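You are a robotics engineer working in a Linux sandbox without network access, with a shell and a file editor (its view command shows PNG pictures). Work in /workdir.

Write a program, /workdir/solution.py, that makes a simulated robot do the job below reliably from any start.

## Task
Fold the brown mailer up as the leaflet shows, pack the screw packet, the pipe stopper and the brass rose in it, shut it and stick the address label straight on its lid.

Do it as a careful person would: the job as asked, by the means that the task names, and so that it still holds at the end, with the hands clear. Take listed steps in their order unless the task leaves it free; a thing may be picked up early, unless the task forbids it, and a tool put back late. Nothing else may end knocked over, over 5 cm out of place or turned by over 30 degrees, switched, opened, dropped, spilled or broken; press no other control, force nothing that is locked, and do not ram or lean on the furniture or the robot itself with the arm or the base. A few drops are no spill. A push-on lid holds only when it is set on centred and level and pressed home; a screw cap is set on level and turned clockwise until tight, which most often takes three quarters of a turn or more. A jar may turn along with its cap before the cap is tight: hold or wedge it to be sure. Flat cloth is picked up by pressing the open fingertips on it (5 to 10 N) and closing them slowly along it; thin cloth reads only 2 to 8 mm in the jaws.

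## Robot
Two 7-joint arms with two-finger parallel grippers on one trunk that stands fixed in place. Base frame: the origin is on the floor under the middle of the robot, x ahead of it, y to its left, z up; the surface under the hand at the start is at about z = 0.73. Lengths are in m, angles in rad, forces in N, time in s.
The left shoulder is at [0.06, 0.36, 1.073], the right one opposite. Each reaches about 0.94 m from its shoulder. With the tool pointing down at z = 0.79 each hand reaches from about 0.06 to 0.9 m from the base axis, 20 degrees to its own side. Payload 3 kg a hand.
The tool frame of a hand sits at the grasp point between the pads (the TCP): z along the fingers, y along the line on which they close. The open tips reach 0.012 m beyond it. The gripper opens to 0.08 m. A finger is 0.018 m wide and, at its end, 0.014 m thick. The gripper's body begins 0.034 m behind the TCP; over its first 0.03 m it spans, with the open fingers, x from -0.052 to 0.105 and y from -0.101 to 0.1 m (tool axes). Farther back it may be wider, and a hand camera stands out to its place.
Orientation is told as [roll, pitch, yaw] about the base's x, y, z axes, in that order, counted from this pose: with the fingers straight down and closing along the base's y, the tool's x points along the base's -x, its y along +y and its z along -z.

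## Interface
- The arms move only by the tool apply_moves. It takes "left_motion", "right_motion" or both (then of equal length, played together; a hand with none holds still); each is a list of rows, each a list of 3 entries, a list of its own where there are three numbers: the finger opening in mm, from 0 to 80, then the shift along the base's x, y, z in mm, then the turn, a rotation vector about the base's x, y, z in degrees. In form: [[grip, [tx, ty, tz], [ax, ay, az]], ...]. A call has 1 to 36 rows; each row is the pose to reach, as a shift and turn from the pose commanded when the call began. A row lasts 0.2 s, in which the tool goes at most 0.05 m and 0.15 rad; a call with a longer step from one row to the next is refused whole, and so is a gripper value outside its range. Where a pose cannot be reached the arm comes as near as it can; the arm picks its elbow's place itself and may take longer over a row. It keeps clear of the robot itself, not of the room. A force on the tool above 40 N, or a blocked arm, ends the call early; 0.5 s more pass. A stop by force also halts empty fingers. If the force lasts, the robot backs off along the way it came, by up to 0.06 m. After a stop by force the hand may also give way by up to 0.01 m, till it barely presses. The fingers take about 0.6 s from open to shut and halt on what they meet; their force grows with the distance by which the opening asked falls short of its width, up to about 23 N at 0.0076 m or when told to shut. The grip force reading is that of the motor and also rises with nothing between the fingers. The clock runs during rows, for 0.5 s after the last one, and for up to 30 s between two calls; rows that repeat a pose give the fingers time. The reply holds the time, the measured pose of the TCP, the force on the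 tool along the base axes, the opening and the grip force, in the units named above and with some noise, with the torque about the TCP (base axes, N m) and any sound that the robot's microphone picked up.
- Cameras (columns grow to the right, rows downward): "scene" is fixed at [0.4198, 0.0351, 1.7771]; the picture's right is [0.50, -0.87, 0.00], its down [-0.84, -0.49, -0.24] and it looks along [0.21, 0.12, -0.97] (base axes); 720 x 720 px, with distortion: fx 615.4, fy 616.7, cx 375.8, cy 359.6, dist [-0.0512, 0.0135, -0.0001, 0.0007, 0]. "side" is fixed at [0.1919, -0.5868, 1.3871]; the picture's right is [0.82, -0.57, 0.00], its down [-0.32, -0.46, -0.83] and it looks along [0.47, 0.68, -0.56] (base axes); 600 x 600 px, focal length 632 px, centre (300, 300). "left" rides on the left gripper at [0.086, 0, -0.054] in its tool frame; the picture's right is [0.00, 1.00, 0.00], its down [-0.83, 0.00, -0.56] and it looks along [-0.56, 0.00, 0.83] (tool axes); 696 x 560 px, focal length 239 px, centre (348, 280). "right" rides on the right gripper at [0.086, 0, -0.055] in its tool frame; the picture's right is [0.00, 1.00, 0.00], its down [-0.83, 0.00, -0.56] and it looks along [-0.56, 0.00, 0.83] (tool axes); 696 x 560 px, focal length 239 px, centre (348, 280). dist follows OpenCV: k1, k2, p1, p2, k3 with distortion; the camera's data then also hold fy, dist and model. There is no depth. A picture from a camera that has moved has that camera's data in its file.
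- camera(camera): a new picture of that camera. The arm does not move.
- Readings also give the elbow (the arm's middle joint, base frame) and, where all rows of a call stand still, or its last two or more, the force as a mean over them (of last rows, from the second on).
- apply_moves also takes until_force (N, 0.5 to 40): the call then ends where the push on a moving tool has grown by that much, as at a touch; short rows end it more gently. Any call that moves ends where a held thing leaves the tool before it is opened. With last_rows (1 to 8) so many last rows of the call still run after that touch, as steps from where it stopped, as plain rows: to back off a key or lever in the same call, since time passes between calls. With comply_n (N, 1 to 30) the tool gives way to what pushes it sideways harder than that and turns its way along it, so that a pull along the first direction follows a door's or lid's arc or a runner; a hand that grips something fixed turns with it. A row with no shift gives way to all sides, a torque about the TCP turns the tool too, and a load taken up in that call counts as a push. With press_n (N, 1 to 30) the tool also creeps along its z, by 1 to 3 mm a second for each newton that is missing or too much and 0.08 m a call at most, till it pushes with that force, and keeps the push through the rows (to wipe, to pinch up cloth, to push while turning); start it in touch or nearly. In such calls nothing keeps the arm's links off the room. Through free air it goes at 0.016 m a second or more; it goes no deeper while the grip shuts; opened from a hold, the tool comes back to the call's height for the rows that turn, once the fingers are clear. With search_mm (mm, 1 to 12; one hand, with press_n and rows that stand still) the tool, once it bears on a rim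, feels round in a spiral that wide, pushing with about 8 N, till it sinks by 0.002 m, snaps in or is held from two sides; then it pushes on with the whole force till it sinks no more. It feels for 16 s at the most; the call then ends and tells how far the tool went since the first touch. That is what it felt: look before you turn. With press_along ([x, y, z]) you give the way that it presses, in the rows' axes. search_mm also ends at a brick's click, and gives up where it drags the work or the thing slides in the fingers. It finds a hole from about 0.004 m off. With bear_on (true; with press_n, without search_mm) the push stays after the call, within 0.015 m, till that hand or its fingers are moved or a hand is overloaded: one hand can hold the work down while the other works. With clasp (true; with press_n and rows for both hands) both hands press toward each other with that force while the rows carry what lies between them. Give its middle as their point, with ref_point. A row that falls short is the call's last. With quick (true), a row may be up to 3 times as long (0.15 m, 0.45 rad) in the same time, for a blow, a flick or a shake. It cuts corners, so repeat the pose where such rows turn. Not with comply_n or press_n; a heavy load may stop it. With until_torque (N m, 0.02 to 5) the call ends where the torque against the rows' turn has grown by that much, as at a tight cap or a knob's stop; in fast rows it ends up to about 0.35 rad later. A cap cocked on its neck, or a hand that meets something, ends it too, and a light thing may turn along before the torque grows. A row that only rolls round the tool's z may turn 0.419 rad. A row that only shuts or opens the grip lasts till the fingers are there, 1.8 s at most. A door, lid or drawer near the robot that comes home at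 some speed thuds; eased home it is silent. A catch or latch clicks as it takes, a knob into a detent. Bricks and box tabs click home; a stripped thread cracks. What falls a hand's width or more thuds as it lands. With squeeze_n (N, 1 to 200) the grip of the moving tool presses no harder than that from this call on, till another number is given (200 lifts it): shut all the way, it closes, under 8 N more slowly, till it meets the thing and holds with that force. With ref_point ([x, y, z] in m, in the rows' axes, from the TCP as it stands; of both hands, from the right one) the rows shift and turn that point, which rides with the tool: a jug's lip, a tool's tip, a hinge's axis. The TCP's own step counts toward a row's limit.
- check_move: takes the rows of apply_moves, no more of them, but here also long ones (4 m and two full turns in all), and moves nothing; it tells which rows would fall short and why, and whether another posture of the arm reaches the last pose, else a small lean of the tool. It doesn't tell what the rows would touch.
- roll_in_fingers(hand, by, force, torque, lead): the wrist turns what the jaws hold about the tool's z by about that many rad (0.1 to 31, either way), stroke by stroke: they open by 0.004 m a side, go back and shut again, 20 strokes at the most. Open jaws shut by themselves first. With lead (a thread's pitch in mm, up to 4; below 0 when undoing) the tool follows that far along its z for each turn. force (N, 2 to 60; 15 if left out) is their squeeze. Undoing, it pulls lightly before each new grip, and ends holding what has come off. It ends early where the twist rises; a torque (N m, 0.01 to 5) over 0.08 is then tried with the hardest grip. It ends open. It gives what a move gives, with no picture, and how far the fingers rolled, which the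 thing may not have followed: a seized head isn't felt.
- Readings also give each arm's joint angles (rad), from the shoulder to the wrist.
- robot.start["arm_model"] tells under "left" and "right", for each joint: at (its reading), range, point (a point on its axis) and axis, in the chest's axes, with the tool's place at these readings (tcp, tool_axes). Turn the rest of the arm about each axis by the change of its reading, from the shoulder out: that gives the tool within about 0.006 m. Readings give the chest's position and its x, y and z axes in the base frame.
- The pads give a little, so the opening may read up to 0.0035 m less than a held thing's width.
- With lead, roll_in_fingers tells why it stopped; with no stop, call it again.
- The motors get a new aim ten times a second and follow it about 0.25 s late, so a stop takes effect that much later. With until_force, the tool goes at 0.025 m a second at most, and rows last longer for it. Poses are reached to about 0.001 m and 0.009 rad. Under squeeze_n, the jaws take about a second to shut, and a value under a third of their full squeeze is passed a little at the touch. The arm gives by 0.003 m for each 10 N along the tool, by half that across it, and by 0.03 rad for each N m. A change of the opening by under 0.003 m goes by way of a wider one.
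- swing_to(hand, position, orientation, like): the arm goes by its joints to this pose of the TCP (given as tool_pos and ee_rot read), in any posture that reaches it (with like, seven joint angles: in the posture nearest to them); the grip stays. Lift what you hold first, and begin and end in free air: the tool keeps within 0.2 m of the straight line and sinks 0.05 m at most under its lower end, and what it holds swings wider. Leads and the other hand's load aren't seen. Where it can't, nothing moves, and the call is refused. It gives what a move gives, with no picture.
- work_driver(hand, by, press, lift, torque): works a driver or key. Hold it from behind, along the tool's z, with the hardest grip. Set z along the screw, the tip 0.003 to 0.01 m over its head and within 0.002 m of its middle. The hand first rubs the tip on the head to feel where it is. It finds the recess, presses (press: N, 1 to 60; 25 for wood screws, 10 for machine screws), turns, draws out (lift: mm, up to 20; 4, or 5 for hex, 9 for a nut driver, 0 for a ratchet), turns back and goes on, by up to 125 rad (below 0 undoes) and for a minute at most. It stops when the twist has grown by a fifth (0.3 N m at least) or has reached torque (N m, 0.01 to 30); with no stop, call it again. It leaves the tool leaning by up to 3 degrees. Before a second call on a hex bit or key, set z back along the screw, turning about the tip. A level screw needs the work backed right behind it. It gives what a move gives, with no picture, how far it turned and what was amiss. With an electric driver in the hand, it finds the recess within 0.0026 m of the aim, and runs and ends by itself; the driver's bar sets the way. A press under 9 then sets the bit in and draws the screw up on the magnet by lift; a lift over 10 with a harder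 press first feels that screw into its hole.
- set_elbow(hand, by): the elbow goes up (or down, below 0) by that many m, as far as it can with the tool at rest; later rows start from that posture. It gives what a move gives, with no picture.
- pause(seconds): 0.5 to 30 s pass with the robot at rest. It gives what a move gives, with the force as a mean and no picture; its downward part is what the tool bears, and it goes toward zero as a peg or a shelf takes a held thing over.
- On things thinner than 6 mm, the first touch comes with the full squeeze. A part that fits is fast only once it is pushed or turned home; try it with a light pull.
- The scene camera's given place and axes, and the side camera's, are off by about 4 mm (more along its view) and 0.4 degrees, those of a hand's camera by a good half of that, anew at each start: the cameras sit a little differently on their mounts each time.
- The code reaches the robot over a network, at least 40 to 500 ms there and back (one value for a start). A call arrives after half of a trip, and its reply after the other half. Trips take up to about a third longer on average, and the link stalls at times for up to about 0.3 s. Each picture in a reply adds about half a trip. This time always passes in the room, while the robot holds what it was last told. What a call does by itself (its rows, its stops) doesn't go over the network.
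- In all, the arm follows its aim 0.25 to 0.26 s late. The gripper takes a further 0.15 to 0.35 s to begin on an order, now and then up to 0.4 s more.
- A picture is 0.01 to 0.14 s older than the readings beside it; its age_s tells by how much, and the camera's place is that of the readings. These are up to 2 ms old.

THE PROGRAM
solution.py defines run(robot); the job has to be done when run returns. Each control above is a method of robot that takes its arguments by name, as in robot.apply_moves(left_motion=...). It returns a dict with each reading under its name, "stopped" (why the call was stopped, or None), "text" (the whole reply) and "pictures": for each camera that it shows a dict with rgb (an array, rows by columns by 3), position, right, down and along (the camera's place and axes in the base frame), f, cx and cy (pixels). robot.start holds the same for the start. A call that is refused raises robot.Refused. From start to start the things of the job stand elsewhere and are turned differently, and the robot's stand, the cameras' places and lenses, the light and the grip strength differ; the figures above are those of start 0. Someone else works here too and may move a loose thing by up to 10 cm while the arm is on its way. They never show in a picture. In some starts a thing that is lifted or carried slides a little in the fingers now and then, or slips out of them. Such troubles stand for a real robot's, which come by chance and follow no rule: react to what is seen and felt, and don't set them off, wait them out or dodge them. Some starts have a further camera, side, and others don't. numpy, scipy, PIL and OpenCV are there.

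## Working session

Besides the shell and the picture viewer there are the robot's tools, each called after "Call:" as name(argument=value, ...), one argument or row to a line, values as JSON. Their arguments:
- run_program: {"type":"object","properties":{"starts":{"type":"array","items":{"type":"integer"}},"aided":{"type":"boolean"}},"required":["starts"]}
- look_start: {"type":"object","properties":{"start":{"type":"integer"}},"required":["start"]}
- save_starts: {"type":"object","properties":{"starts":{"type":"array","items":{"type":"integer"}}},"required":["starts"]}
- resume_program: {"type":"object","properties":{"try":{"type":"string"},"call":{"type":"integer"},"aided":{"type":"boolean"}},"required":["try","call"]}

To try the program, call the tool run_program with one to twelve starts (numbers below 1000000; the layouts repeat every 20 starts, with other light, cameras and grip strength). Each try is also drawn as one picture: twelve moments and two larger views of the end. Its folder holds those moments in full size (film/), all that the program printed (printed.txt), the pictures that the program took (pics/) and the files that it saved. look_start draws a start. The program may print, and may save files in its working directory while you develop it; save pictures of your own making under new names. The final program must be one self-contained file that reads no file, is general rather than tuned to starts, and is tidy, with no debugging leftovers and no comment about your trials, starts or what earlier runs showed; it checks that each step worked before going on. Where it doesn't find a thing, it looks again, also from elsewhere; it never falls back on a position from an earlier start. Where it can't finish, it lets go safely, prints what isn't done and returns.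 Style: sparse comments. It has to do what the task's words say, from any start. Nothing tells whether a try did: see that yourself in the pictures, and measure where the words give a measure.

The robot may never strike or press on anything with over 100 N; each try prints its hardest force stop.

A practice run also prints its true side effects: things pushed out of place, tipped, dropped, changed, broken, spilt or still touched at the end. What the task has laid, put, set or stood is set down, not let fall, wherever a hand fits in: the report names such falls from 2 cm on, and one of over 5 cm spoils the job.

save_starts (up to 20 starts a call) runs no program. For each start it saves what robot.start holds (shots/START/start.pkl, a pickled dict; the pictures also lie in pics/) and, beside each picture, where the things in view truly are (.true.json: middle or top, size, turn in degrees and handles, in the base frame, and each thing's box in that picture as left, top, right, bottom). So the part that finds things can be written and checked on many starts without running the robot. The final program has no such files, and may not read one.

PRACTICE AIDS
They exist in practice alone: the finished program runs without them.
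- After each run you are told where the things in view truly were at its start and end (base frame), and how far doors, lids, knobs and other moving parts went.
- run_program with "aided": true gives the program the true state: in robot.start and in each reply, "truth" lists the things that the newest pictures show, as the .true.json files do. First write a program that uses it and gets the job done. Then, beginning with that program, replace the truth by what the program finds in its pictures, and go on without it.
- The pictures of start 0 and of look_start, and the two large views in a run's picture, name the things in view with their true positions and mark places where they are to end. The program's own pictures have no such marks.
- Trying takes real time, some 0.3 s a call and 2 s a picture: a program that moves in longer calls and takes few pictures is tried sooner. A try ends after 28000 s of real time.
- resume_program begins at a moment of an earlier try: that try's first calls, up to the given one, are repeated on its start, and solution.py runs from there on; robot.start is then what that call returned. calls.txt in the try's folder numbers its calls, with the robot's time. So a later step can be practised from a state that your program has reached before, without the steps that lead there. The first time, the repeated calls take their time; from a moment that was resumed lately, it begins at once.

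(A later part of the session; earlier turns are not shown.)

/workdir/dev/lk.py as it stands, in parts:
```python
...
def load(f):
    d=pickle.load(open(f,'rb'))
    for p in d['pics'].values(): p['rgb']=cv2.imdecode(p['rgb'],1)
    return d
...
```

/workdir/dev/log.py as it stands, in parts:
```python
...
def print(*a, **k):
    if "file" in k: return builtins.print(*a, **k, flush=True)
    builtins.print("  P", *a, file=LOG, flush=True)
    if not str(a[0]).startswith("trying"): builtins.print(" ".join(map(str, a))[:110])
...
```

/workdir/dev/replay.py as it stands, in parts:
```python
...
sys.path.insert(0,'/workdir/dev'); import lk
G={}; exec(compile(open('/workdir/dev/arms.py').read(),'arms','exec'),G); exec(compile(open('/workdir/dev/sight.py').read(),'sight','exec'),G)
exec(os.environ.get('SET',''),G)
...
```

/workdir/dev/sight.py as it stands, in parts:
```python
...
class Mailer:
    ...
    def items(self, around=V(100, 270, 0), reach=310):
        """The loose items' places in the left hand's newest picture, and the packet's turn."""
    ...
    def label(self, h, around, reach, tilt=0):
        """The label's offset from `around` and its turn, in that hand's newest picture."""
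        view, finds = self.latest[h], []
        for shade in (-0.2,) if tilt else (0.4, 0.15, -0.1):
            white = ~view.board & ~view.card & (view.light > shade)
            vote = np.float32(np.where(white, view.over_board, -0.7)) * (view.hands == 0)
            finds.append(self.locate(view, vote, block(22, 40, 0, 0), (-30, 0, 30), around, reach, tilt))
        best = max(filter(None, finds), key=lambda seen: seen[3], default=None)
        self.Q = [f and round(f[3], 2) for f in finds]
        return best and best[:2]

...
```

```bash
cd /workdir; python3 - <<'E'
s=open('dev/sight.py').read()
s=s.replace('''        self.Q = [f and round(f[3], 2) for f in finds]
''','').replace('''max(filter(None, finds), key=lambda seen: seen[3], default=None)''','''max((seen for seen in finds if seen and abs(seen[1]) < 45), key=lambda seen: seen[3], default=None)''')
open('dev/sight.py','w').write(s)
E
for r in 082_start61 082_start62 082_start63 082_start73 082_start77 081_start41 081_start45; do echo == $r; sed -n '/^fold_ears left/,/^fold_ears right/p' runs/$r/moves.txt | grep "fold_ear:\|lean_front\|^  " | sed 's/ e1[^|]*//; s/|r.*//' | cut -c1-130 | tail -n +5 | head -12; done; ls runs | grep 081
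```

```text
== 082_start61
lean_front:828 t221 c0 |L [-30.4,64.5,43.4] d[0,2,1] F[0,0,-1] w0
lean_front:829 t223 c0 |L [-40.6,66.2,80.9] d[1,0,-1] F[1,1,-1] w0
fold_ear:818 t226 c0 |L [-88.7,117.2,8.1] d[1,1,2] F[0,0,0] w0
fold_ear:819 t232 c0 |L [-13.2,99.9,27.9] d[0,-6,-2] F[-3,24,8] w0
  ! fold_ear:820 stopped in row 4 (left hand): the force on the tool passed its limit at 43 N (the readings are from after the sto
fold_ear:820 t233 c0 |L [-8.0,96.0,28.5] d[0,0,0] F[-1,1,2] w14
  P trying again: stopped in row 4 (left hand): the force on the tool passed its limit at 43 N (the readings are from after the st
  look7 fold_ears left t247 c0 bw74 lfe55 lbe86 d[14,-24,-2]
lean_front:828 t267 c0 |L [-31.6,66.3,42.9] d[2,0,1] F[0,0,0] w0
lean_front:829 t269 c0 |L [-40.5,66.2,80.5] d[0,0,-1] F[0,0,1] w0
fold_ear:818 t272 c0 |L [-89.2,118.7,9.2] d[1,0,1] F[0,0,0] w0
fold_ear:819 t277 c0 |L [-13.1,95.5,26.2] d[0,-2,0] F[1,1,1] w0
== 082_start62
lean_front:828 t211 c0 |L [-30.8,65.8,43.7] d[1,0,0] F[0,0,0] w0
lean_front:829 t213 c0 |L [-40.2,66.1,79.8] d[0,0,0] F[0,-1,0] w0
fold_ear:818 t216 c0 |L [-90.1,118.2,10.5] d[2,0,0] F[0,1,0] w0
fold_ear:819 t221 c0 |L [-13.1,94.1,26.5] d[0,0,0] F[0,1,0] w0
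fold_ear:820 t224 c0 |L [-29.8,64.1,26.5] d[0,0,0] F[1,1,1] w0
fold_ear:822 t230 c0 |L [-0.0,125.0,90.3] d[0,0,0] F[0,1,0] w0
  look7 fold_ears left t234 c0 fw75 bw69 lfe91 lbe85
== 082_start63
lean_front:828 t221 c0 |L [-31.2,66.1,44.0] d[1,0,0] F[0,0,0] w0
lean_front:829 t223 c0 |L [-41.2,67.0,80.4] d[1,-1,0] F[1,-1,0] w0
fold_ear:818 t226 c0 |L [-89.2,119.5,10.6] d[1,-1,-1] F[1,0,0] w0
fold_ear:819 t231 c0 |L [-13.7,94.2,26.7] d[1,0,-1] F[0,1,0] w0
fold_ear:820 t234 c0 |L [-30.1,64.5,26.5] d[0,-1,0] F[0,1,0] w0
fold_ear:822 t240 c0 |L [-0.8,125.4,90.6] d[1,0,-1] F[0,0,0] w0
  look7 fold_ears left t244 c0 fw76 bw69 lfe88 lbe85
== 082_start73
lean_front:828 t231 c0 |L [-31.6,65.6,45.4] d[2,0,-1] F[0,0,0] w0
lean_front:829 t233 c0 |L [-40.0,66.7,79.4] d[0,-1,1] F[1,0,-1] w0
fold_ear:818 t236 c0 |L [-86.7,120.1,10.4] d[-1,-2,0] F[0,0,0] w0
fold_ear:819 t241 c0 |L [-12.9,100.5,27.0] d[0,-7,-1] F[-4,23,7] w0
  ! fold_ear:820 stopped in row 4 (left hand): the force on the tool passed its limit at 44 N (the readings are from after the sto
fold_ear:820 t242 c0 |L [-7.3,95.9,29.4] d[0,1,0] F[0,-1,-1] w4
  P trying again: stopped in row 4 (left hand): the force on the tool passed its limit at 44 N (the readings are from after the st
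  look8 fold_ears left t256 c0 bw71 lfe52 lbe83 d[16,-28,-3]
lean_front:828 t275 c0 |L [-30.9,67.4,45.1] d[1,-1,-1] F[0,0,0] w0
lean_front:829 t278 c0 |L [-41.2,67.5,78.9] d[1,-2,1] F[-1,0,-1] w0
fold_ear:818 t281 c0 |L [-86.8,118.2,8.1] d[-1,0,2] F[0,1,0] w0
fold_ear:819 t286 c0 |L [-11.8,94.3,25.4] d[-1,0,1] F[1,1,2] w0
== 082_start77
lean_front:828 t214 c0 |L [-30.6,66.8,45.1] d[1,-1,-1] F[0,0,0] w0
lean_front:829 t216 c0 |L [-40.8,65.8,80.7] d[1,0,-1] F[-1,0,-1] w0
fold_ear:818 t219 c0 |L [-88.6,119.1,10.4] d[0,-1,0] F[-1,0,0] w0
fold_ear:819 t224 c0 |L [-12.6,100.3,28.0] d[0,-6,-2] F[-4,22,8] w0
  ! fold_ear:820 stopped in row 5 (left hand): the force on the tool passed its limit at 43 N (the readings are from after the sto
fold_ear:820 t226 c0 |L [-6.5,95.4,28.5] d[0,0,0] F[-1,1,1] w14
  P trying again: stopped in row 5 (left hand): the force on the tool passed its limit at 43 N (the readings are from after the st
  look7 fold_ears left t240 c0 fw83 bw74 lfe50 lbe87 d[14,-22,-3]
lean_front:828 t260 c0 |L [-31.0,66.3,45.0] d[1,0,-1] F[0,0,0] w0
lean_front:829 t263 c0 |L [-41.1,66.1,80.8] d[1,0,-1] F[0,-1,0] w0
fold_ear:818 t265 c0 |L [-89.7,119.2,10.9] d[2,-1,-1] F[0,0,-1] w0
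fold_ear:819 t270 c0 |L [-12.8,94.7,26.9] d[0,-1,-1] F[0,1,0] w0
== 081_start41
fold_ear:414 t210 c0 |L [-82.5,118.3,10.1] d[1,0,0] F[0,0,1] w0
fold_ear:415 t216 c0 |L [-13.5,99.4,28.7] d[1,-5,-3] F[-4,26,9] w0
  ! fold_ear:416 stopped in row 3 (left hand): the force on the tool passed its limit at 44 N (the readings are from after the sto
fold_ear:416 t217 c0 |L [-9.2,94.1,29.3] d[0,0,0] F[1,-1,-1] w0
  P trying again: stopped in row 3 (left hand): the force on the tool passed its limit at 44 N (the readings are from after the st
  look7 fold_ears left t233 c0 lfe=50 bw~70 l~5 d[14,-23] y-3
fold_ear:412 t244 c0 |L [35.5,132.6,11.7] d[1,-2,1] F[0,0,-1] w80
fold_ear:415 t250 c0 |L [0.1,59.7,29.9] d[0,-2,0] F[0,0,0] w52
fold_ear:416 t253 c0 |L [29.8,25.9,28.7] d[0,-2,1] F[-1,1,1] w52
fold_ear:418 t260 c0 |L [-0.1,125.8,89.7] d[0,-1,0] F[0,0,0] w52
fold_ear:414 t262 c0 |L [-81.1,118.9,8.6] d[0,-1,1] F[-1,-1,0] w0
fold_ear:415 t267 c0 |L [-13.3,95.8,25.5] d[0,-2,1] F[0,0,0] w0
== 081_start45
081_start41
081_start42
081_start43
081_start48
081_start51
081_start53
081_start54
081_start55
081_start57
081_start59sed: can't read runs/081_start45/moves.txt: No such file or directory
```

```bash
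cd /workdir; for r in 082_start68 082_start75 082_start62; do echo == $r; sed -n '/^lock_side left/,/^pack/p' runs/$r/moves.txt | grep "lock_side:9[2-4]\|roll_in:9\|^  \|square" | sed 's/ e1[^|]*//g' | cut -c1-150 | head -75 | tail -n +3; done | cut -c1-140 | head -150; grep -n "" runs/082_start68/solution.py | sed -n '895,945p' | cut -c1-60 | grep "A.go"
```

```text
== 082_start68
lock_side:921 t377 c0 |l [-9.5,80.6,23.5] d[0,1,0] F[0,0,1] w19 |R [-4.9,-169.2,29.0] d[1,1,1] F[-1,0,0] w70
lock_side:922 t380 c0 |L [-11.7,84.0,23.3] d[0,1,1] F[0,-1,0] w9|r [-4.9,-169.0,29.0] d[1,0,1] F[-1,0,1] w70
lock_side:923 t382 c0 |L [-5.0,84.2,23.1] d[0,1,-1] F[-1,-1,2] w9|r [-4.9,-169.1,29.0] d[1,1,1] F[0,0,0] w70
lock_side:925 t383 c0 |l [-4.9,84.6,23.1] d[0,1,-1] F[0,-1,1] w9 |R [1.9,-180.2,112.0] d[-2,0,-2] F[0,0,0] w70
square_walls:835 t388 c0 |l [-5.5,84.7,23.0] d[1,1,-1] F[-1,1,4] w9 |R [7.7,-114.4,116.5] d[-2,2,-2] F[2,-3,1] w78
square_walls:837 t393 c0 |l [-4.7,84.7,23.0] d[0,1,-1] F[0,1,4] w9 |R [-64.0,-60.3,43.2] d[0,0,-1] F[-1,0,0] w0
square_walls:839 t395 c0 |l [-5.2,84.5,22.9] d[0,1,-1] F[-1,1,4] w9 |R [1.5,-168.6,111.0] d[-2,-1,-1] F[0,1,0] w0
lock_side:927 t396 c0 |l [-5.2,84.5,23.0] d[0,1,-1] F[0,0,3] w9 |R [1.0,-165.8,90.8] d[-1,-2,-1] F[1,0,0] w50
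lock_side:931 t403 c0 |L [-5.2,84.5,22.7] d[0,1,-6] F[-1,4,16] w9|r [0.5,-167.6,4.6] d[0,0,-8] F[-4,-5,19] w50
lock_side:931 t404 c0 |L [-5.0,84.7,18.7] d[0,1,-6] F[1,2,17] w9|r [0.5,-167.6,4.7] d[0,0,-8] F[-1,-4,22] w50
lock_side:931 t406 c0 |L [-4.9,84.7,18.4] d[0,1,-9] F[-3,3,24] w9|r [0.6,-167.6,4.7] d[0,0,-8] F[0,-3,22] w50
lock_side:932 t410 c0 |L [-1.3,199.2,130.0] d[1,1,0] F[0,0,0] w36|r [0.7,-167.1,4.5] d[0,-1,-8] F[-2,-5,23] w50
lock_side:936 t411 c0 |l [-1.0,199.6,129.7] d[1,0,0] F[0,0,1] w36 |R [2.1,-166.9,29.6] d[-1,0,0] F[-1,0,0] w50
  look11 lock_side left t414 c0 low48 liw107 d[5,-1,0]
  look12 lock_side left t432 c0
lock_side:921 t447 c0 |l [-9.7,81.1,24.1] d[0,0,0] F[0,1,1] w19 |R [-2.1,-171.7,29.1] d[-1,2,0] F[0,0,1] w70
lock_side:922 t450 c0 |L [-11.9,84.9,23.0] d[0,0,1] F[1,0,0] w9|r [-1.9,-171.6,29.0] d[-1,2,1] F[-1,0,0] w70
lock_side:923 t451 c0 |L [-4.8,85.7,22.6] d[0,0,-1] F[0,0,3] w9|r [-2.0,-171.6,29.0] d[-1,2,1] F[0,0,0] w70
lock_side:925 t452 c0 |l [-4.8,85.7,22.5] d[0,0,-1] F[-1,0,4] w9 |R [2.8,-178.8,110.1] d[-3,-1,0] F[0,0,-1] w70
square_walls:835 t457 c0 |l [-5.7,85.4,22.4] d[1,0,0] F[-2,4,4] w10 |R [6.0,-111.9,116.3] d[0,0,-1] F[2,-2,1] w78
square_walls:837 t463 c0 |l [-4.2,85.6,22.0] d[-1,0,0] F[1,0,3] w9 |R [-62.7,-61.6,42.5] d[-1,2,0] F[-2,0,0] w0
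square_walls:839 t465 c0 |l [-4.6,85.6,22.0] d[0,0,0] F[1,1,3] w9 |R [2.0,-171.6,110.9] d[-2,2,-1] F[0,1,0] w0
lock_side:927 t466 c0 |l [-4.6,85.4,22.1] d[0,0,0] F[0,0,4] w9 |R [0.5,-168.8,90.4] d[0,1,0] F[0,0,0] w50
lock_side:931 t472 c0 |L [-4.7,85.3,21.9] d[0,0,-5] F[0,3,15] w9|r [0.6,-168.5,4.7] d[-1,0,-7] F[1,-2,19] w50
lock_side:931 t474 c0 |L [-4.5,85.3,18.8] d[0,0,-6] F[-1,4,20] w9|r [0.5,-168.5,4.7] d[-1,0,-7] F[1,-1,19] w50
lock_side:931 t475 c0 |L [-4.4,85.3,18.6] d[-1,0,-9] F[-3,5,23] w9|r [0.5,-168.5,4.7] d[-1,0,-7] F[2,-1,19] w50
lock_side:932 t479 c0 |L [0.5,198.8,131.3] d[0,1,-1] F[1,0,0] w36|r [0.4,-168.4,4.7] d[-1,0,-7] F[-1,-2,19] w50
lock_side:936 t480 c0 |l [0.8,198.6,131.1] d[-1,1,-1] F[0,0,0] w36 |R [0.4,-168.4,28.7] d[0,0,1] F[-1,-1,0] w50
  look13 lock_side left t484 c0 low48 liw107 d[6,0,0]
  look14 lock_side left t501 c0
lock_side:921 t519 c0 |l [-9.0,81.6,23.2] d[-1,0,1] F[0,0,0] w19 |R [-4.0,-170.4,29.2] d[0,1,0] F[0,0,0] w70
lock_side:922 t522 c0 |L [-12.4,85.2,22.9] d[0,0,1] F[0,0,0] w9|r [-3.9,-170.4,29.2] d[0,1,0] F[0,0,0] w70
lock_side:923 t523 c0 |L [-4.7,85.3,22.3] d[0,0,0] F[1,-1,2] w9|r [-4.0,-170.5,29.2] d[0,1,0] F[0,0,-1] w70
lock_side:925 t524 c0 |l [-5.0,85.7,22.3] d[0,0,0] F[0,0,2] w9 |R [-0.9,-180.7,110.8] d[1,1,-1] F[0,1,-1] w70
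square_walls:835 t529 c0 |l [-5.2,85.9,22.2] d[0,0,0] F[-3,2,1] w9 |R [6.5,-113.8,116.1] d[-1,2,-1] F[1,-2,1] w78
square_walls:837 t535 c0 |l [-4.4,85.2,22.4] d[-1,0,0] F[1,1,0] w9 |R [-65.0,-59.9,41.8] d[1,0,0] F[-1,-1,0] w0
square_walls:839 t536 c0 |l [-4.7,84.8,22.4] d[0,1,0] F[0,0,0] w9 |R [2.1,-171.7,107.5] d[-2,2,3] F[0,-1,0] w0
lock_side:927 t538 c0 |l [-4.7,85.1,22.4] d[0,0,0] F[-1,0,0] w9 |R [1.8,-169.1,87.9] d[-2,1,2] F[-1,0,1] w50
lock_side:931 t544 c0 |L [-4.7,85.3,22.3] d[0,0,-6] F[-3,4,15] w9|r [0.8,-168.0,4.6] d[-1,0,-8] F[3,-3,21] w50
lock_side:931 t546 c0 |L [-4.3,85.3,18.7] d[-1,0,-6] F[0,2,17] w9|r [0.7,-168.0,4.5] d[-1,0,-8] F[1,-3,21] w50
lock_side:931 t547 c0 |L [-4.3,85.4,18.5] d[-1,0,-9] F[-4,5,22] w9|r [0.7,-168.0,4.5] d[-1,0,-8] F[2,-4,21] w50
lock_side:931 t549 c0 |L [-4.0,85.3,18.2] d[-1,0,-11] F[-4,6,27] w9|r [0.7,-168.0,4.5] d[-1,0,-8] F[2,-5,21] w50
lock_side:932 t552 c0 |L [-2.4,202.0,128.9] d[2,-2,1] F[-1,-1,0] w36|r [0.6,-167.8,4.5] d[-1,0,-8] F[2,-5,22] w50
lock_side:936 t553 c0 |l [-1.9,201.7,128.6] d[2,-2,1] F[0,-1,-1] w36 |R [0.1,-167.1,28.0] d[1,-1,1] F[0,0,0] w50
  look15 lock_side left t557 c0 low48 liw107 d[6,0,0]
  P stopped (it did not work); not done: roll in the left side; roll in the right side; pack the brass rose; pack the pipe stopper; pack the
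== 082_start75
lock_side:921 t470 c0 |l [-9.7,80.7,24.8] d[0,1,-1] F[-1,0,3] w20 |R [-3.7,-167.4,31.5] d[0,0,-2] F[0,0,-1] w70
lock_side:922 t473 c0 |L [-11.6,84.6,25.5] d[0,0,-2] F[0,-1,3] w9|r [-3.8,-166.9,31.6] d[0,-1,-2] F[0,0,0] w70
lock_side:923 t475 c0 |L [-6.4,85.3,25.2] d[1,0,-3] F[0,-1,5] w9|r [-3.9,-166.9,31.6] d[0,-1,-2] F[-1,-1,0] w70
lock_side:925 t476 c0 |l [-6.3,85.3,25.2] d[1,0,-3] F[-1,1,4] w9 |R [0.2,-180.2,113.4] d[0,0,-3] F[0,-1,-1] w70
square_walls:835 t480 c0 |l [-6.5,85.4,25.0] d[1,0,-3] F[0,0,4] w10 |R [5.9,-111.6,114.7] d[0,0,0] F[2,-1,0] w78
square_walls:837 t486 c0 |l [-5.8,85.9,24.9] d[1,0,-3] F[1,1,6] w10 |R [-64.7,-60.3,42.5] d[1,0,0] F[-1,-1,0] w0
square_walls:839 t488 c0 |l [-6.0,85.9,24.8] d[1,0,-3] F[-1,2,6] w10 |R [-0.8,-170.5,107.6] d[1,0,2] F[0,-1,0] w0
lock_side:927 t489 c0 |l [-6.0,86.0,24.8] d[1,0,-3] F[-1,0,5] w10 |R [-0.7,-168.3,88.1] d[1,0,2] F[-1,0,0] w50
lock_side:931 t495 c1 |L [-5.6,85.7,22.4] d[1,0,-6] F[-3,1,13] w10|r [-0.5,-167.2,4.5] d[1,-1,-7] F[1,-1,19] w49 heard: click
lock_side:931 t497 c1 |L [-4.7,85.2,18.7] d[0,0,-7] F[-2,5,13] w10|r [-0.6,-167.3,4.5] d[1,-1,-7] F[1,0,19] w49
lock_side:931 t498 c1 |L [-4.7,85.1,16.4] d[0,0,-9] F[2,5,18] w10|r [-0.6,-167.4,4.5] d[1,-1,-7] F[1,0,18] w49
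lock_side:931 t500 c1 |L [-4.8,85.0,15.6] d[0,0,-11] F[-1,9,28] w10|r [-0.6,-167.4,4.5] d[1,-1,-7] F[1,-1,19] w49
lock_side:932 t504 c1 |L [-0.1,201.4,130.3] d[0,-1,0] F[1,0,0] w36|r [-0.7,-167.5,4.6] d[1,-1,-7] F[0,-1,18] w49
lock_side:936 t506 c1 |l [0.1,201.3,130.2] d[0,-1,0] F[0,0,0] w36 |R [-1.7,-167.3,29.8] d[1,0,0] F[0,0,-1] w50
  look15 lock_side left t510 c1 low89 liw178
  look16 reposition t543 c1
  look17 lock_side right t560 c1
  look18 lock_side right t592 c1 riw74
lock_side:922 t624 c1 |l [-51.3,52.0,25.9] d[1,1,-5] F[0,-2,10] w3 |R [-12.5,-86.1,24.1] d[0,1,0] F[1,-3,0] w8
lock_side:923 t625 c1 |l [-50.1,52.4,26.1] d[0,1,-5] F[2,-1,10] w3 |R [-8.4,-84.4,23.7] d[3,-1,-2] F[-4,1,4] w9
lock_side:931 t627 c1 |l [-50.1,52.4,26.1] d[0,1,-5] F[1,-2,12] w3 |R [-7.3,-84.3,19.9] d[2,-1,-3] F[-2,-2,10] w9
lock_side:931 t629 c1 |l [-50.2,52.5,26.1] d[0,0,-5] F[2,-1,10] w3 |R [-6.7,-84.3,18.7] d[2,-1,-8] F[-6,-4,18] w10
lock_side:931 t630 c1 |l [-50.2,52.6,26.1] d[0,0,-5] F[2,-1,11] w3 |R [-6.4,-84.4,17.3] d[1,-1,-9] F[-5,-6,23] w9
lock_side:932 t634 c1 |l [-50.6,52.7,26.0] d[0,0,-5] F[1,4,13] w3 |R [-1.9,-200.7,129.9] d[2,1,0] F[0,0,0] w37
  look19 lock_side right t643 c1 row52 riw108
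  look20 lock_side right t664 c1
lock_side:922 t681 c1 |l [-50.7,51.7,27.4] d[0,1,-7] F[0,1,16] w3 |R [-12.0,-84.2,24.8] d[0,-1,-1] F[0,2,-1] w9
lock_side:923 t683 c1 |l [-50.0,51.7,27.4] d[-1,1,-7] F[3,-2,16] w3 |R [-8.2,-84.1,23.4] d[3,-1,-1] F[-7,2,5] w9
lock_side:931 t685 c1 |l [-50.0,51.6,27.4] d[-1,1,-7] F[3,-2,16] w3 |R [-6.5,-84.0,20.9] d[1,-2,-4] F[-3,3,9] w9
lock_side:931 t686 c1 |l [-50.2,51.6,27.4] d[-1,1,-7] F[3,-1,16] w3 |R [-5.7,-84.2,18.4] d[1,-1,-7] F[-4,0,18] w9
lock_side:931 t688 c2 |l [-50.2,51.7,27.4] d[-1,1,-7] F[2,-1,16] w3 |R [-5.7,-84.4,16.7] d[1,-1,-9] F[-4,-5,22] w9
lock_side:931 t690 c2 |l [-50.2,51.8,27.4] d[-1,1,-7] F[3,-1,16] w3 |R [-5.7,-84.2,16.6] d[1,-1,-10] F[-3,-3,28] w9
lock_side:932 t694 c2 |l [-50.4,51.8,27.2] d[0,1,-6] F[1,3,15] w3 |R [-2.0,-201.4,130.7] d[2,1,-1] F[0,-1,0] w37
  look21 lock_side right t702 c2 rbe81!89 row89 riw178
  look22 reposition t730 c2 d[-4,-1,-1]
== 082_start62
lock_side:921 t378 c0 |l [-10.0,81.2,24.3] d[0,0,0] F[-2,0,3] w20 |R [-5.0,-168.6,28.5] d[-1,1,1] F[0,0,-1] w70
lock_side:922 t382 c0 |L [-11.8,85.2,24.7] d[0,0,-1] F[0,1,4] w15|r [-5.1,-168.4,28.3] d[-1,1,1] F[0,1,0] w70
lock_side:923 t383 c0 |L [-4.7,86.1,24.2] d[0,-1,-2] F[-1,3,8] w10|r [-5.5,-168.3,28.8] d[0,1,1] F[0,1,1] w70
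lock_side:925 t384 c0 |l [-4.9,85.4,23.3] d[0,0,-1] F[1,1,4] w10 |R [0.0,-180.1,109.4] d[0,0,1] F[0,1,1] w70
square_walls:835 t388 c1 |l [-5.3,85.6,22.8] d[0,0,-1] F[-1,3,4] w10 |R [6.9,-112.6,115.3] d[-1,1,0] F[1,-2,0] w78
square_walls:837 t394 c1 |l [-4.9,85.5,22.5] d[0,0,-1] F[0,0,4] w10 |R [-62.6,-60.1,42.0] d[-1,0,0] F[0,0,0] w0
square_walls:839 t396 c1 |l [-5.1,85.6,22.5] d[0,0,-1] F[-1,1,4] w10 |R [-0.2,-170.9,109.7] d[0,1,0] F[0,1,1] w0
lock_side:927 t397 c1 |l [-5.0,85.4,22.4] d[0,0,0] F[0,1,4] w10 |R [-0.5,-168.8,89.9] d[1,1,0] F[0,1,0] w50
lock_side:931 t403 c1 |L [-5.0,85.4,20.1] d[0,0,-4] F[-1,1,7] w10|r [0.6,-167.8,4.5] d[-1,0,-7] F[-3,-1,19] w50
lock_side:931 t405 c1 |L [-4.5,85.4,16.5] d[-1,0,-6] F[-1,3,13] w10|r [0.7,-167.8,4.5] d[-1,0,-7] F[-4,0,19] w50
lock_side:931 t407 c1 |L [-4.4,85.4,15.7] d[-1,0,-9] F[-3,6,22] w10|r [0.8,-167.9,4.5] d[-1,0,-7] F[-2,-1,17] w50
lock_side:931 t408 c1 |L [-4.2,85.3,15.7] d[-1,0,-11] F[-4,7,24] w10|r [0.9,-167.9,4.5] d[-1,0,-7] F[-2,-1,18] w50
lock_side:932 t413 c1 |L [-0.2,198.5,129.9] d[0,2,0] F[-1,-1,0] w36|r [1.0,-168.1,4.7] d[-1,0,-7] F[-3,-2,20] w50
lock_side:936 t414 c1 |l [-0.0,198.4,129.6] d[0,2,0] F[0,1,0] w36 |R [1.8,-167.7,29.3] d[-1,0,0] F[0,0,0] w50
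  swing right
  look11 lock_side left t422 c1 low89 liw178 d[6,0,0]
  look12 reposition t452 c1
  look13 lock_side right t467 c1
  look14 lock_side right t498 c1 riw74
lock_side:922 t529 c1 |l [-52.7,51.9,25.5] d[0,2,-6] F[-1,-2,12] w3 |R [-12.2,-85.9,22.6] d[0,1,1] F[2,-2,0] w9
lock_side:923 t530 c1 |l [-51.4,52.2,25.5] d[-1,1,-6] F[3,-2,12] w3 |R [-6.5,-84.1,22.3] d[2,-1,0] F[-5,2,2] w9
lock_side:931 t532 c1 |l [-51.4,52.2,25.5] d[-1,1,-6] F[2,-3,11] w3 |R [-5.5,-84.3,19.0] d[0,-1,-3] F[-1,-1,7] w9
lock_side:931 t534 c1 |l [-51.7,52.3,25.5] d[-1,1,-6] F[3,-3,11] w3 |R [-5.2,-84.0,18.2] d[0,-1,-7] F[-4,-3,18] w9
lock_side:931 t535 c2 |l [-51.7,52.3,25.5] d[-1,1,-6] F[2,-1,11] w3 |R [-4.6,-84.2,16.6] d[0,-1,-8] F[-6,-4,21] w10
lock_side:931 t537 c2 |l [-51.7,52.4,25.5] d[-1,1,-6] F[2,-2,12] w3 |R [-4.8,-83.9,15.6] d[0,-2,-10] F[-5,-3,24] w10
lock_side:932 t540 c2 |l [-52.2,52.7,25.4] d[-1,1,-5] F[0,1,12] w3 |R [-1.3,-198.4,129.7] d[1,-2,0] F[1,0,-1] w36
  look15 lock_side right t549 c2 rbe81!89 row89 riw178
  look16 reposition t576 c2
907:        A.go({h: ready, k: (V(-5, -168 * s, 130), out(k,
919:        A.go({h: [(V(-12, 85 * s, 90), ori(0, -3), 45), 
921:        A.go({k: lift_off(A, k)})
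922:    A.go({h: (V(-12, 85 * s, 24), None, 0)}, hold=12)
923:    A.go({h: (V(-5, 85.5 * s, 22), ori(0), 7.5)}, hold=3
925:        A.go({k: V(0, -180 * s, 110)})
927:        A.go({k: (V(0, -168 * s, 90), out(k, 12), 50)})
931:            A.go({h: A.cmd(h) - Z * min(5.5, (28 - A.for
932:    A.go({h: [A.at(h) + Z] + [(None, None, 36)] * 4 + [V
936:        A.go({k: lift_off(A, k)})
```

```bash
cd /workdir; sed -n 136,165p runs/082_start68/calls.txt | cut -c1-150; python3 - <<'E'
import sys; sys.path.insert(0,'dev'); import lk, numpy as np
for i in (9,10,11):
    d=lk.load(f'runs/082_start68/look{i:02d}.pkl'); print(d['step'],{k:round(float(v),1) for k,v in d['after'].items()}); print({n[13:]:t.get('now',t.get('centre')) for n,t in d['truth'].items() if n.startswith('brown')})
E
grep -n "^lock_side left" -A22 runs/082_start68/moves.txt | head -24 | cut -c1-170
```

```text
136 377.2 s apply_moves
137 380.4 s apply_moves
138 381.8 s apply_moves
139 383.0 s apply_moves
140 387.7 s apply_moves
141 393.3 s apply_moves
142 395.1 s apply_moves
143 396.4 s apply_moves
144 399.4 s apply_moves
145 400.8 s apply_moves
146 402.6 s apply_moves
147 404.2 s apply_moves
148 405.8 s apply_moves
149 409.6 s apply_moves
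150 410.6 s apply_moves
151 414.4 s apply_moves
152 414.5 s camera
153 414.6 s camera
154 414.8 s camera
155 427.3 s apply_moves
156 430.5 s apply_moves
157 431.9 s apply_moves
158 432.0 s camera
159 434.4 s apply_moves
160 437.6 s apply_moves
161 440.4 s apply_moves
162 443.2 s apply_moves
163 445.7 s apply_moves
164 446.8 s apply_moves
165 449.9 s apply_moves
lock_side left {'x': 439.7, 'y': -41.4, 'yaw': -0.6, 'front wall': 86.9, 'back wall': 87.1, 'lid': 1.7, 'tuck flap': 33.0, 'left front ear': 90.0, 'left back ear': 85.1, 'left lid wing': 0.0, 'left outer wall': 0.0, 'left inner wall': 0.0, 'right front ear': 90.0, 'right back ear': 84.3, 'right lid wing': 0.0, 'right outer wall': 0.0, 'right inner wall': 0.0}
{'': [0.441, -0.042, 0.744], 'inside': None, 'right inner wall': 0.7, 'right wall top': -0.6, 'right outer wall': -0.0, 'right front ear': 91.1, 'right back ear': 83.2, 'left lid wing': 0.1, 'right lid wing': 1.4, 'left inner wall': 0.8, 'left wall top': -0.8, 'left front ear': 88.8}
lock_side left {'x': 441.3, 'y': -41.8, 'yaw': -1.2, 'front wall': 86.9, 'back wall': 87.1, 'lid': 1.7, 'tuck flap': 33.0, 'left front ear': 90.0, 'left back ear': 85.1, 'left lid wing': 0.0, 'left outer wall': 0.0, 'left inner wall': 73.9, 'right front ear': 90.0, 'right back ear': 84.3, 'right lid wing': 0.0, 'right outer wall': 0.0, 'right inner wall': 0.0}
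{'': [0.442, -0.043, 0.744], 'inside': None, 'right inner wall': 0.6, 'right wall top': -0.6, 'right outer wall': -0.0, 'left inner wall': 57.0, 'right front ear': 91.0, 'right back ear': 83.2, 'left lid wing': 0.1, 'left wall top': 15.3, 'left front ear': 88.7, 'left outer wall': 1.0}
lock_side left {'x': 446.3, 'y': -42.3, 'yaw': -1.1, 'front wall': 86.9, 'back wall': 84.0, 'lid': 2.2, 'tuck flap': 33.0, 'left front ear': 90.0, 'left back ear': 85.1, 'left lid wing': 0.0, 'left outer wall': 48.3, 'left inner wall': 107.2, 'right front ear': 90.0, 'right back ear': 84.3, 'right lid wing': 0.0, 'right outer wall': 0.0, 'right inner wall': 0.0}
{'': [0.447, -0.042, 0.744], 'inside': None, 'left lid wing': 0.1, 'right lid wing': 1.4, 'left wall top': 35.1, 'left inner wall': 73.5, 'right inner wall': 0.6, 'left outer wall': 51.9, 'right wall top': -0.6, 'left back ear': 83.3, 'right back ear': 83.1, 'left front ear': 88.8}
97:lock_side left
98-lock_side:907 t311 c0 |L [-10.8,199.3,129.7] d[1,1,0] F[0,0,0] w62 e1.22 q2.5,-1.2,1.2,1.3 |R [-6.0,-166.6,130.1] d[1,-1,0] F[-1,0,1] w70 e1.18 q2.6,-1.3,1.1,-0.4
99-hold_down:211 t314 c0 |l [-11.0,199.4,129.6] d[1,1,0] F[0,0,0] w62 |R [-5.7,-166.2,4.8] d[1,-2,-3] F[0,-2,11] w70 e1.13 q2.5,-1.7,0.9,-0.3
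100-hold_down:bear t315 c0 |l [-11.1,199.5,129.7] d[1,1,0] F[1,0,-1] w62 |R [-5.7,-166.2,4.7] d[1,-2,-7] F[0,0,19] w70 e1.13 q2.5,-1.7,0.9,-0.3
101-  look9 lock_side left t315 c0
102-crease_inner:862 t318 c0 |L [-24.4,230.9,33.0] d[2,0,2] F[0,0,0] w0 e1.19 q2.6,-1.6,1.0,1.4 |r [-5.0,-167.3,4.7] d[1,-2,-7] F[0,0,19] w70
103-pry:641 t320 c0 |L [-23.1,225.7,1.8] d[1,0,0] F[0,0,0] w0 e1.17 q2.5,-1.6,1.0,1.4 |r [-5.0,-167.3,4.7] d[1,-2,-7] F[0,1,18] w70
104-seat:636 t321 c0 |L [-22.9,224.9,1.0] d[1,1,0] F[0,1,0] w0 e1.17 q2.5,-1.6,1.0,1.4 |r [-5.0,-167.3,4.7] d[1,-2,-7] F[0,0,18] w70
105-pry:643 t323 c0 |L [-22.4,223.0,1.1] d[0,0,0] F[0,3,1] w0 e1.17 q2.5,-1.6,1.0,1.4 |r [-5.0,-167.4,4.7] d[1,-2,-7] F[-1,0,19] w70
106-pry:647 t326 c0 |L [-22.6,210.9,39.2] d[0,-1,0] F[-1,6,1] w0 e1.19 q2.5,-1.5,1.0,1.4 |r [-4.9,-168.4,4.6] d[0,-1,-7] F[0,-2,18] w70
107-stand_up:655 t328 c0 |L [-21.4,227.6,2.3] d[-1,0,0] F[0,0,0] w0 e1.18 q2.5,-1.6,1.0,1.4 |r [-4.9,-168.3,4.6] d[0,-1,-7] F[0,-2,19] w70
108-stand_up:657 t333 c0 |L [-21.7,205.4,47.0] d[0,-1,0] F[0,4,2] w0 e1.20 q2.5,-1.5,1.0,1.4 |r [-4.9,-168.5,4.6] d[0,-1,-7] F[-1,-3,19] w70
109-crease_inner:865 t337 c0 |L [-9.4,134.6,39.5] d[-1,1,-1] F[-1,1,1] w0 e1.19 q2.4,-1.5,1.1,1.5 |r [-4.4,-168.5,4.6] d[0,-1,-7] F[0,-3,19] w70
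110-crease_inner:867 t345 c0 |L [-10.8,168.3,100.8] d[1,2,-1] F[-1,0,0] w76 e1.22 q2.5,-1.3,1.1,1.4 |r [-4.5,-168.3,4.6] d[0,-1,-7] F[1,-2,20] w70
111-  look10 lock_side left t345 c0 liw74
112-lift_outer:873 t350 c0 |L [-7.9,152.4,30.3] d[0,1,0] F[0,1,0] w3 e1.19 q2.4,-1.5,1.0,1.5 |r [-4.6,-167.9,4.6] d[0,-1,-7] F[-1,0,18] w70
113-lift_outer:876 t356 c0 |L [-6.6,93.4,95.0] d[-1,0,0] F[-1,1,0] w3 e1.21 q2.3,-1.3,1.1,1.5 |r [-4.5,-168.0,4.6] d[0,-1,-7] F[0,-1,18] w70
114-lift_outer:877 t359 c0 |L [-7.8,132.3,76.3] d[0,2,0] F[-1,0,-1] w62 e1.20 q2.4,-1.4,1.1,1.5 |r [-4.6,-167.8,4.6] d[0,-2,-7] F[0,-1,19] w70
115-lift_outer:878 t360 c0 |L [-9.0,190.4,125.3] d[-1,0,0] F[1,-1,0] w76 e1.22 q2.5,-1.3,1.2,1.3 |r [-4.6,-167.8,4.6] d[0,-2,-7] F[0,-2,19] w70
116-roll_in:890 t362 c0 |L [-18.9,207.3,55.3] d[1,1,2] F[0,0,0] w62 e1.09 q2.5,-1.3,0.9,0.9 |r [-4.6,-167.8,4.6] d[0,-2,-7] F[0,-1,19] w70
117-roll_in:891 t365 c0 |L [-13.2,112.3,59.7] d[-1,1,-2] F[0,1,1] w62 e1.08 q2.4,-1.5,0.8,1.2 |r [-4.6,-167.7,4.7] d[0,-2,-7] F[0,-1,20] w70
118-roll_in:892 t368 c0 |L [-9.5,63.1,58.9] d[0,1,-1] F[1,1,1] w62 e1.09 q2.4,-1.8,0.7,1.5 |r [-4.6,-167.7,4.7] d[0,-2,-7] F[1,-1,19] w70
119-roll_in:893 t372 c0 |L [-11.2,68.6,27.9] d[1,1,-1] F[1,0,0] w41 e1.14 q2.3,-1.6,1.0,1.6 |r [-4.7,-167.7,4.7] d[0,-2,-7] F[1,-1,19] w70
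--
```

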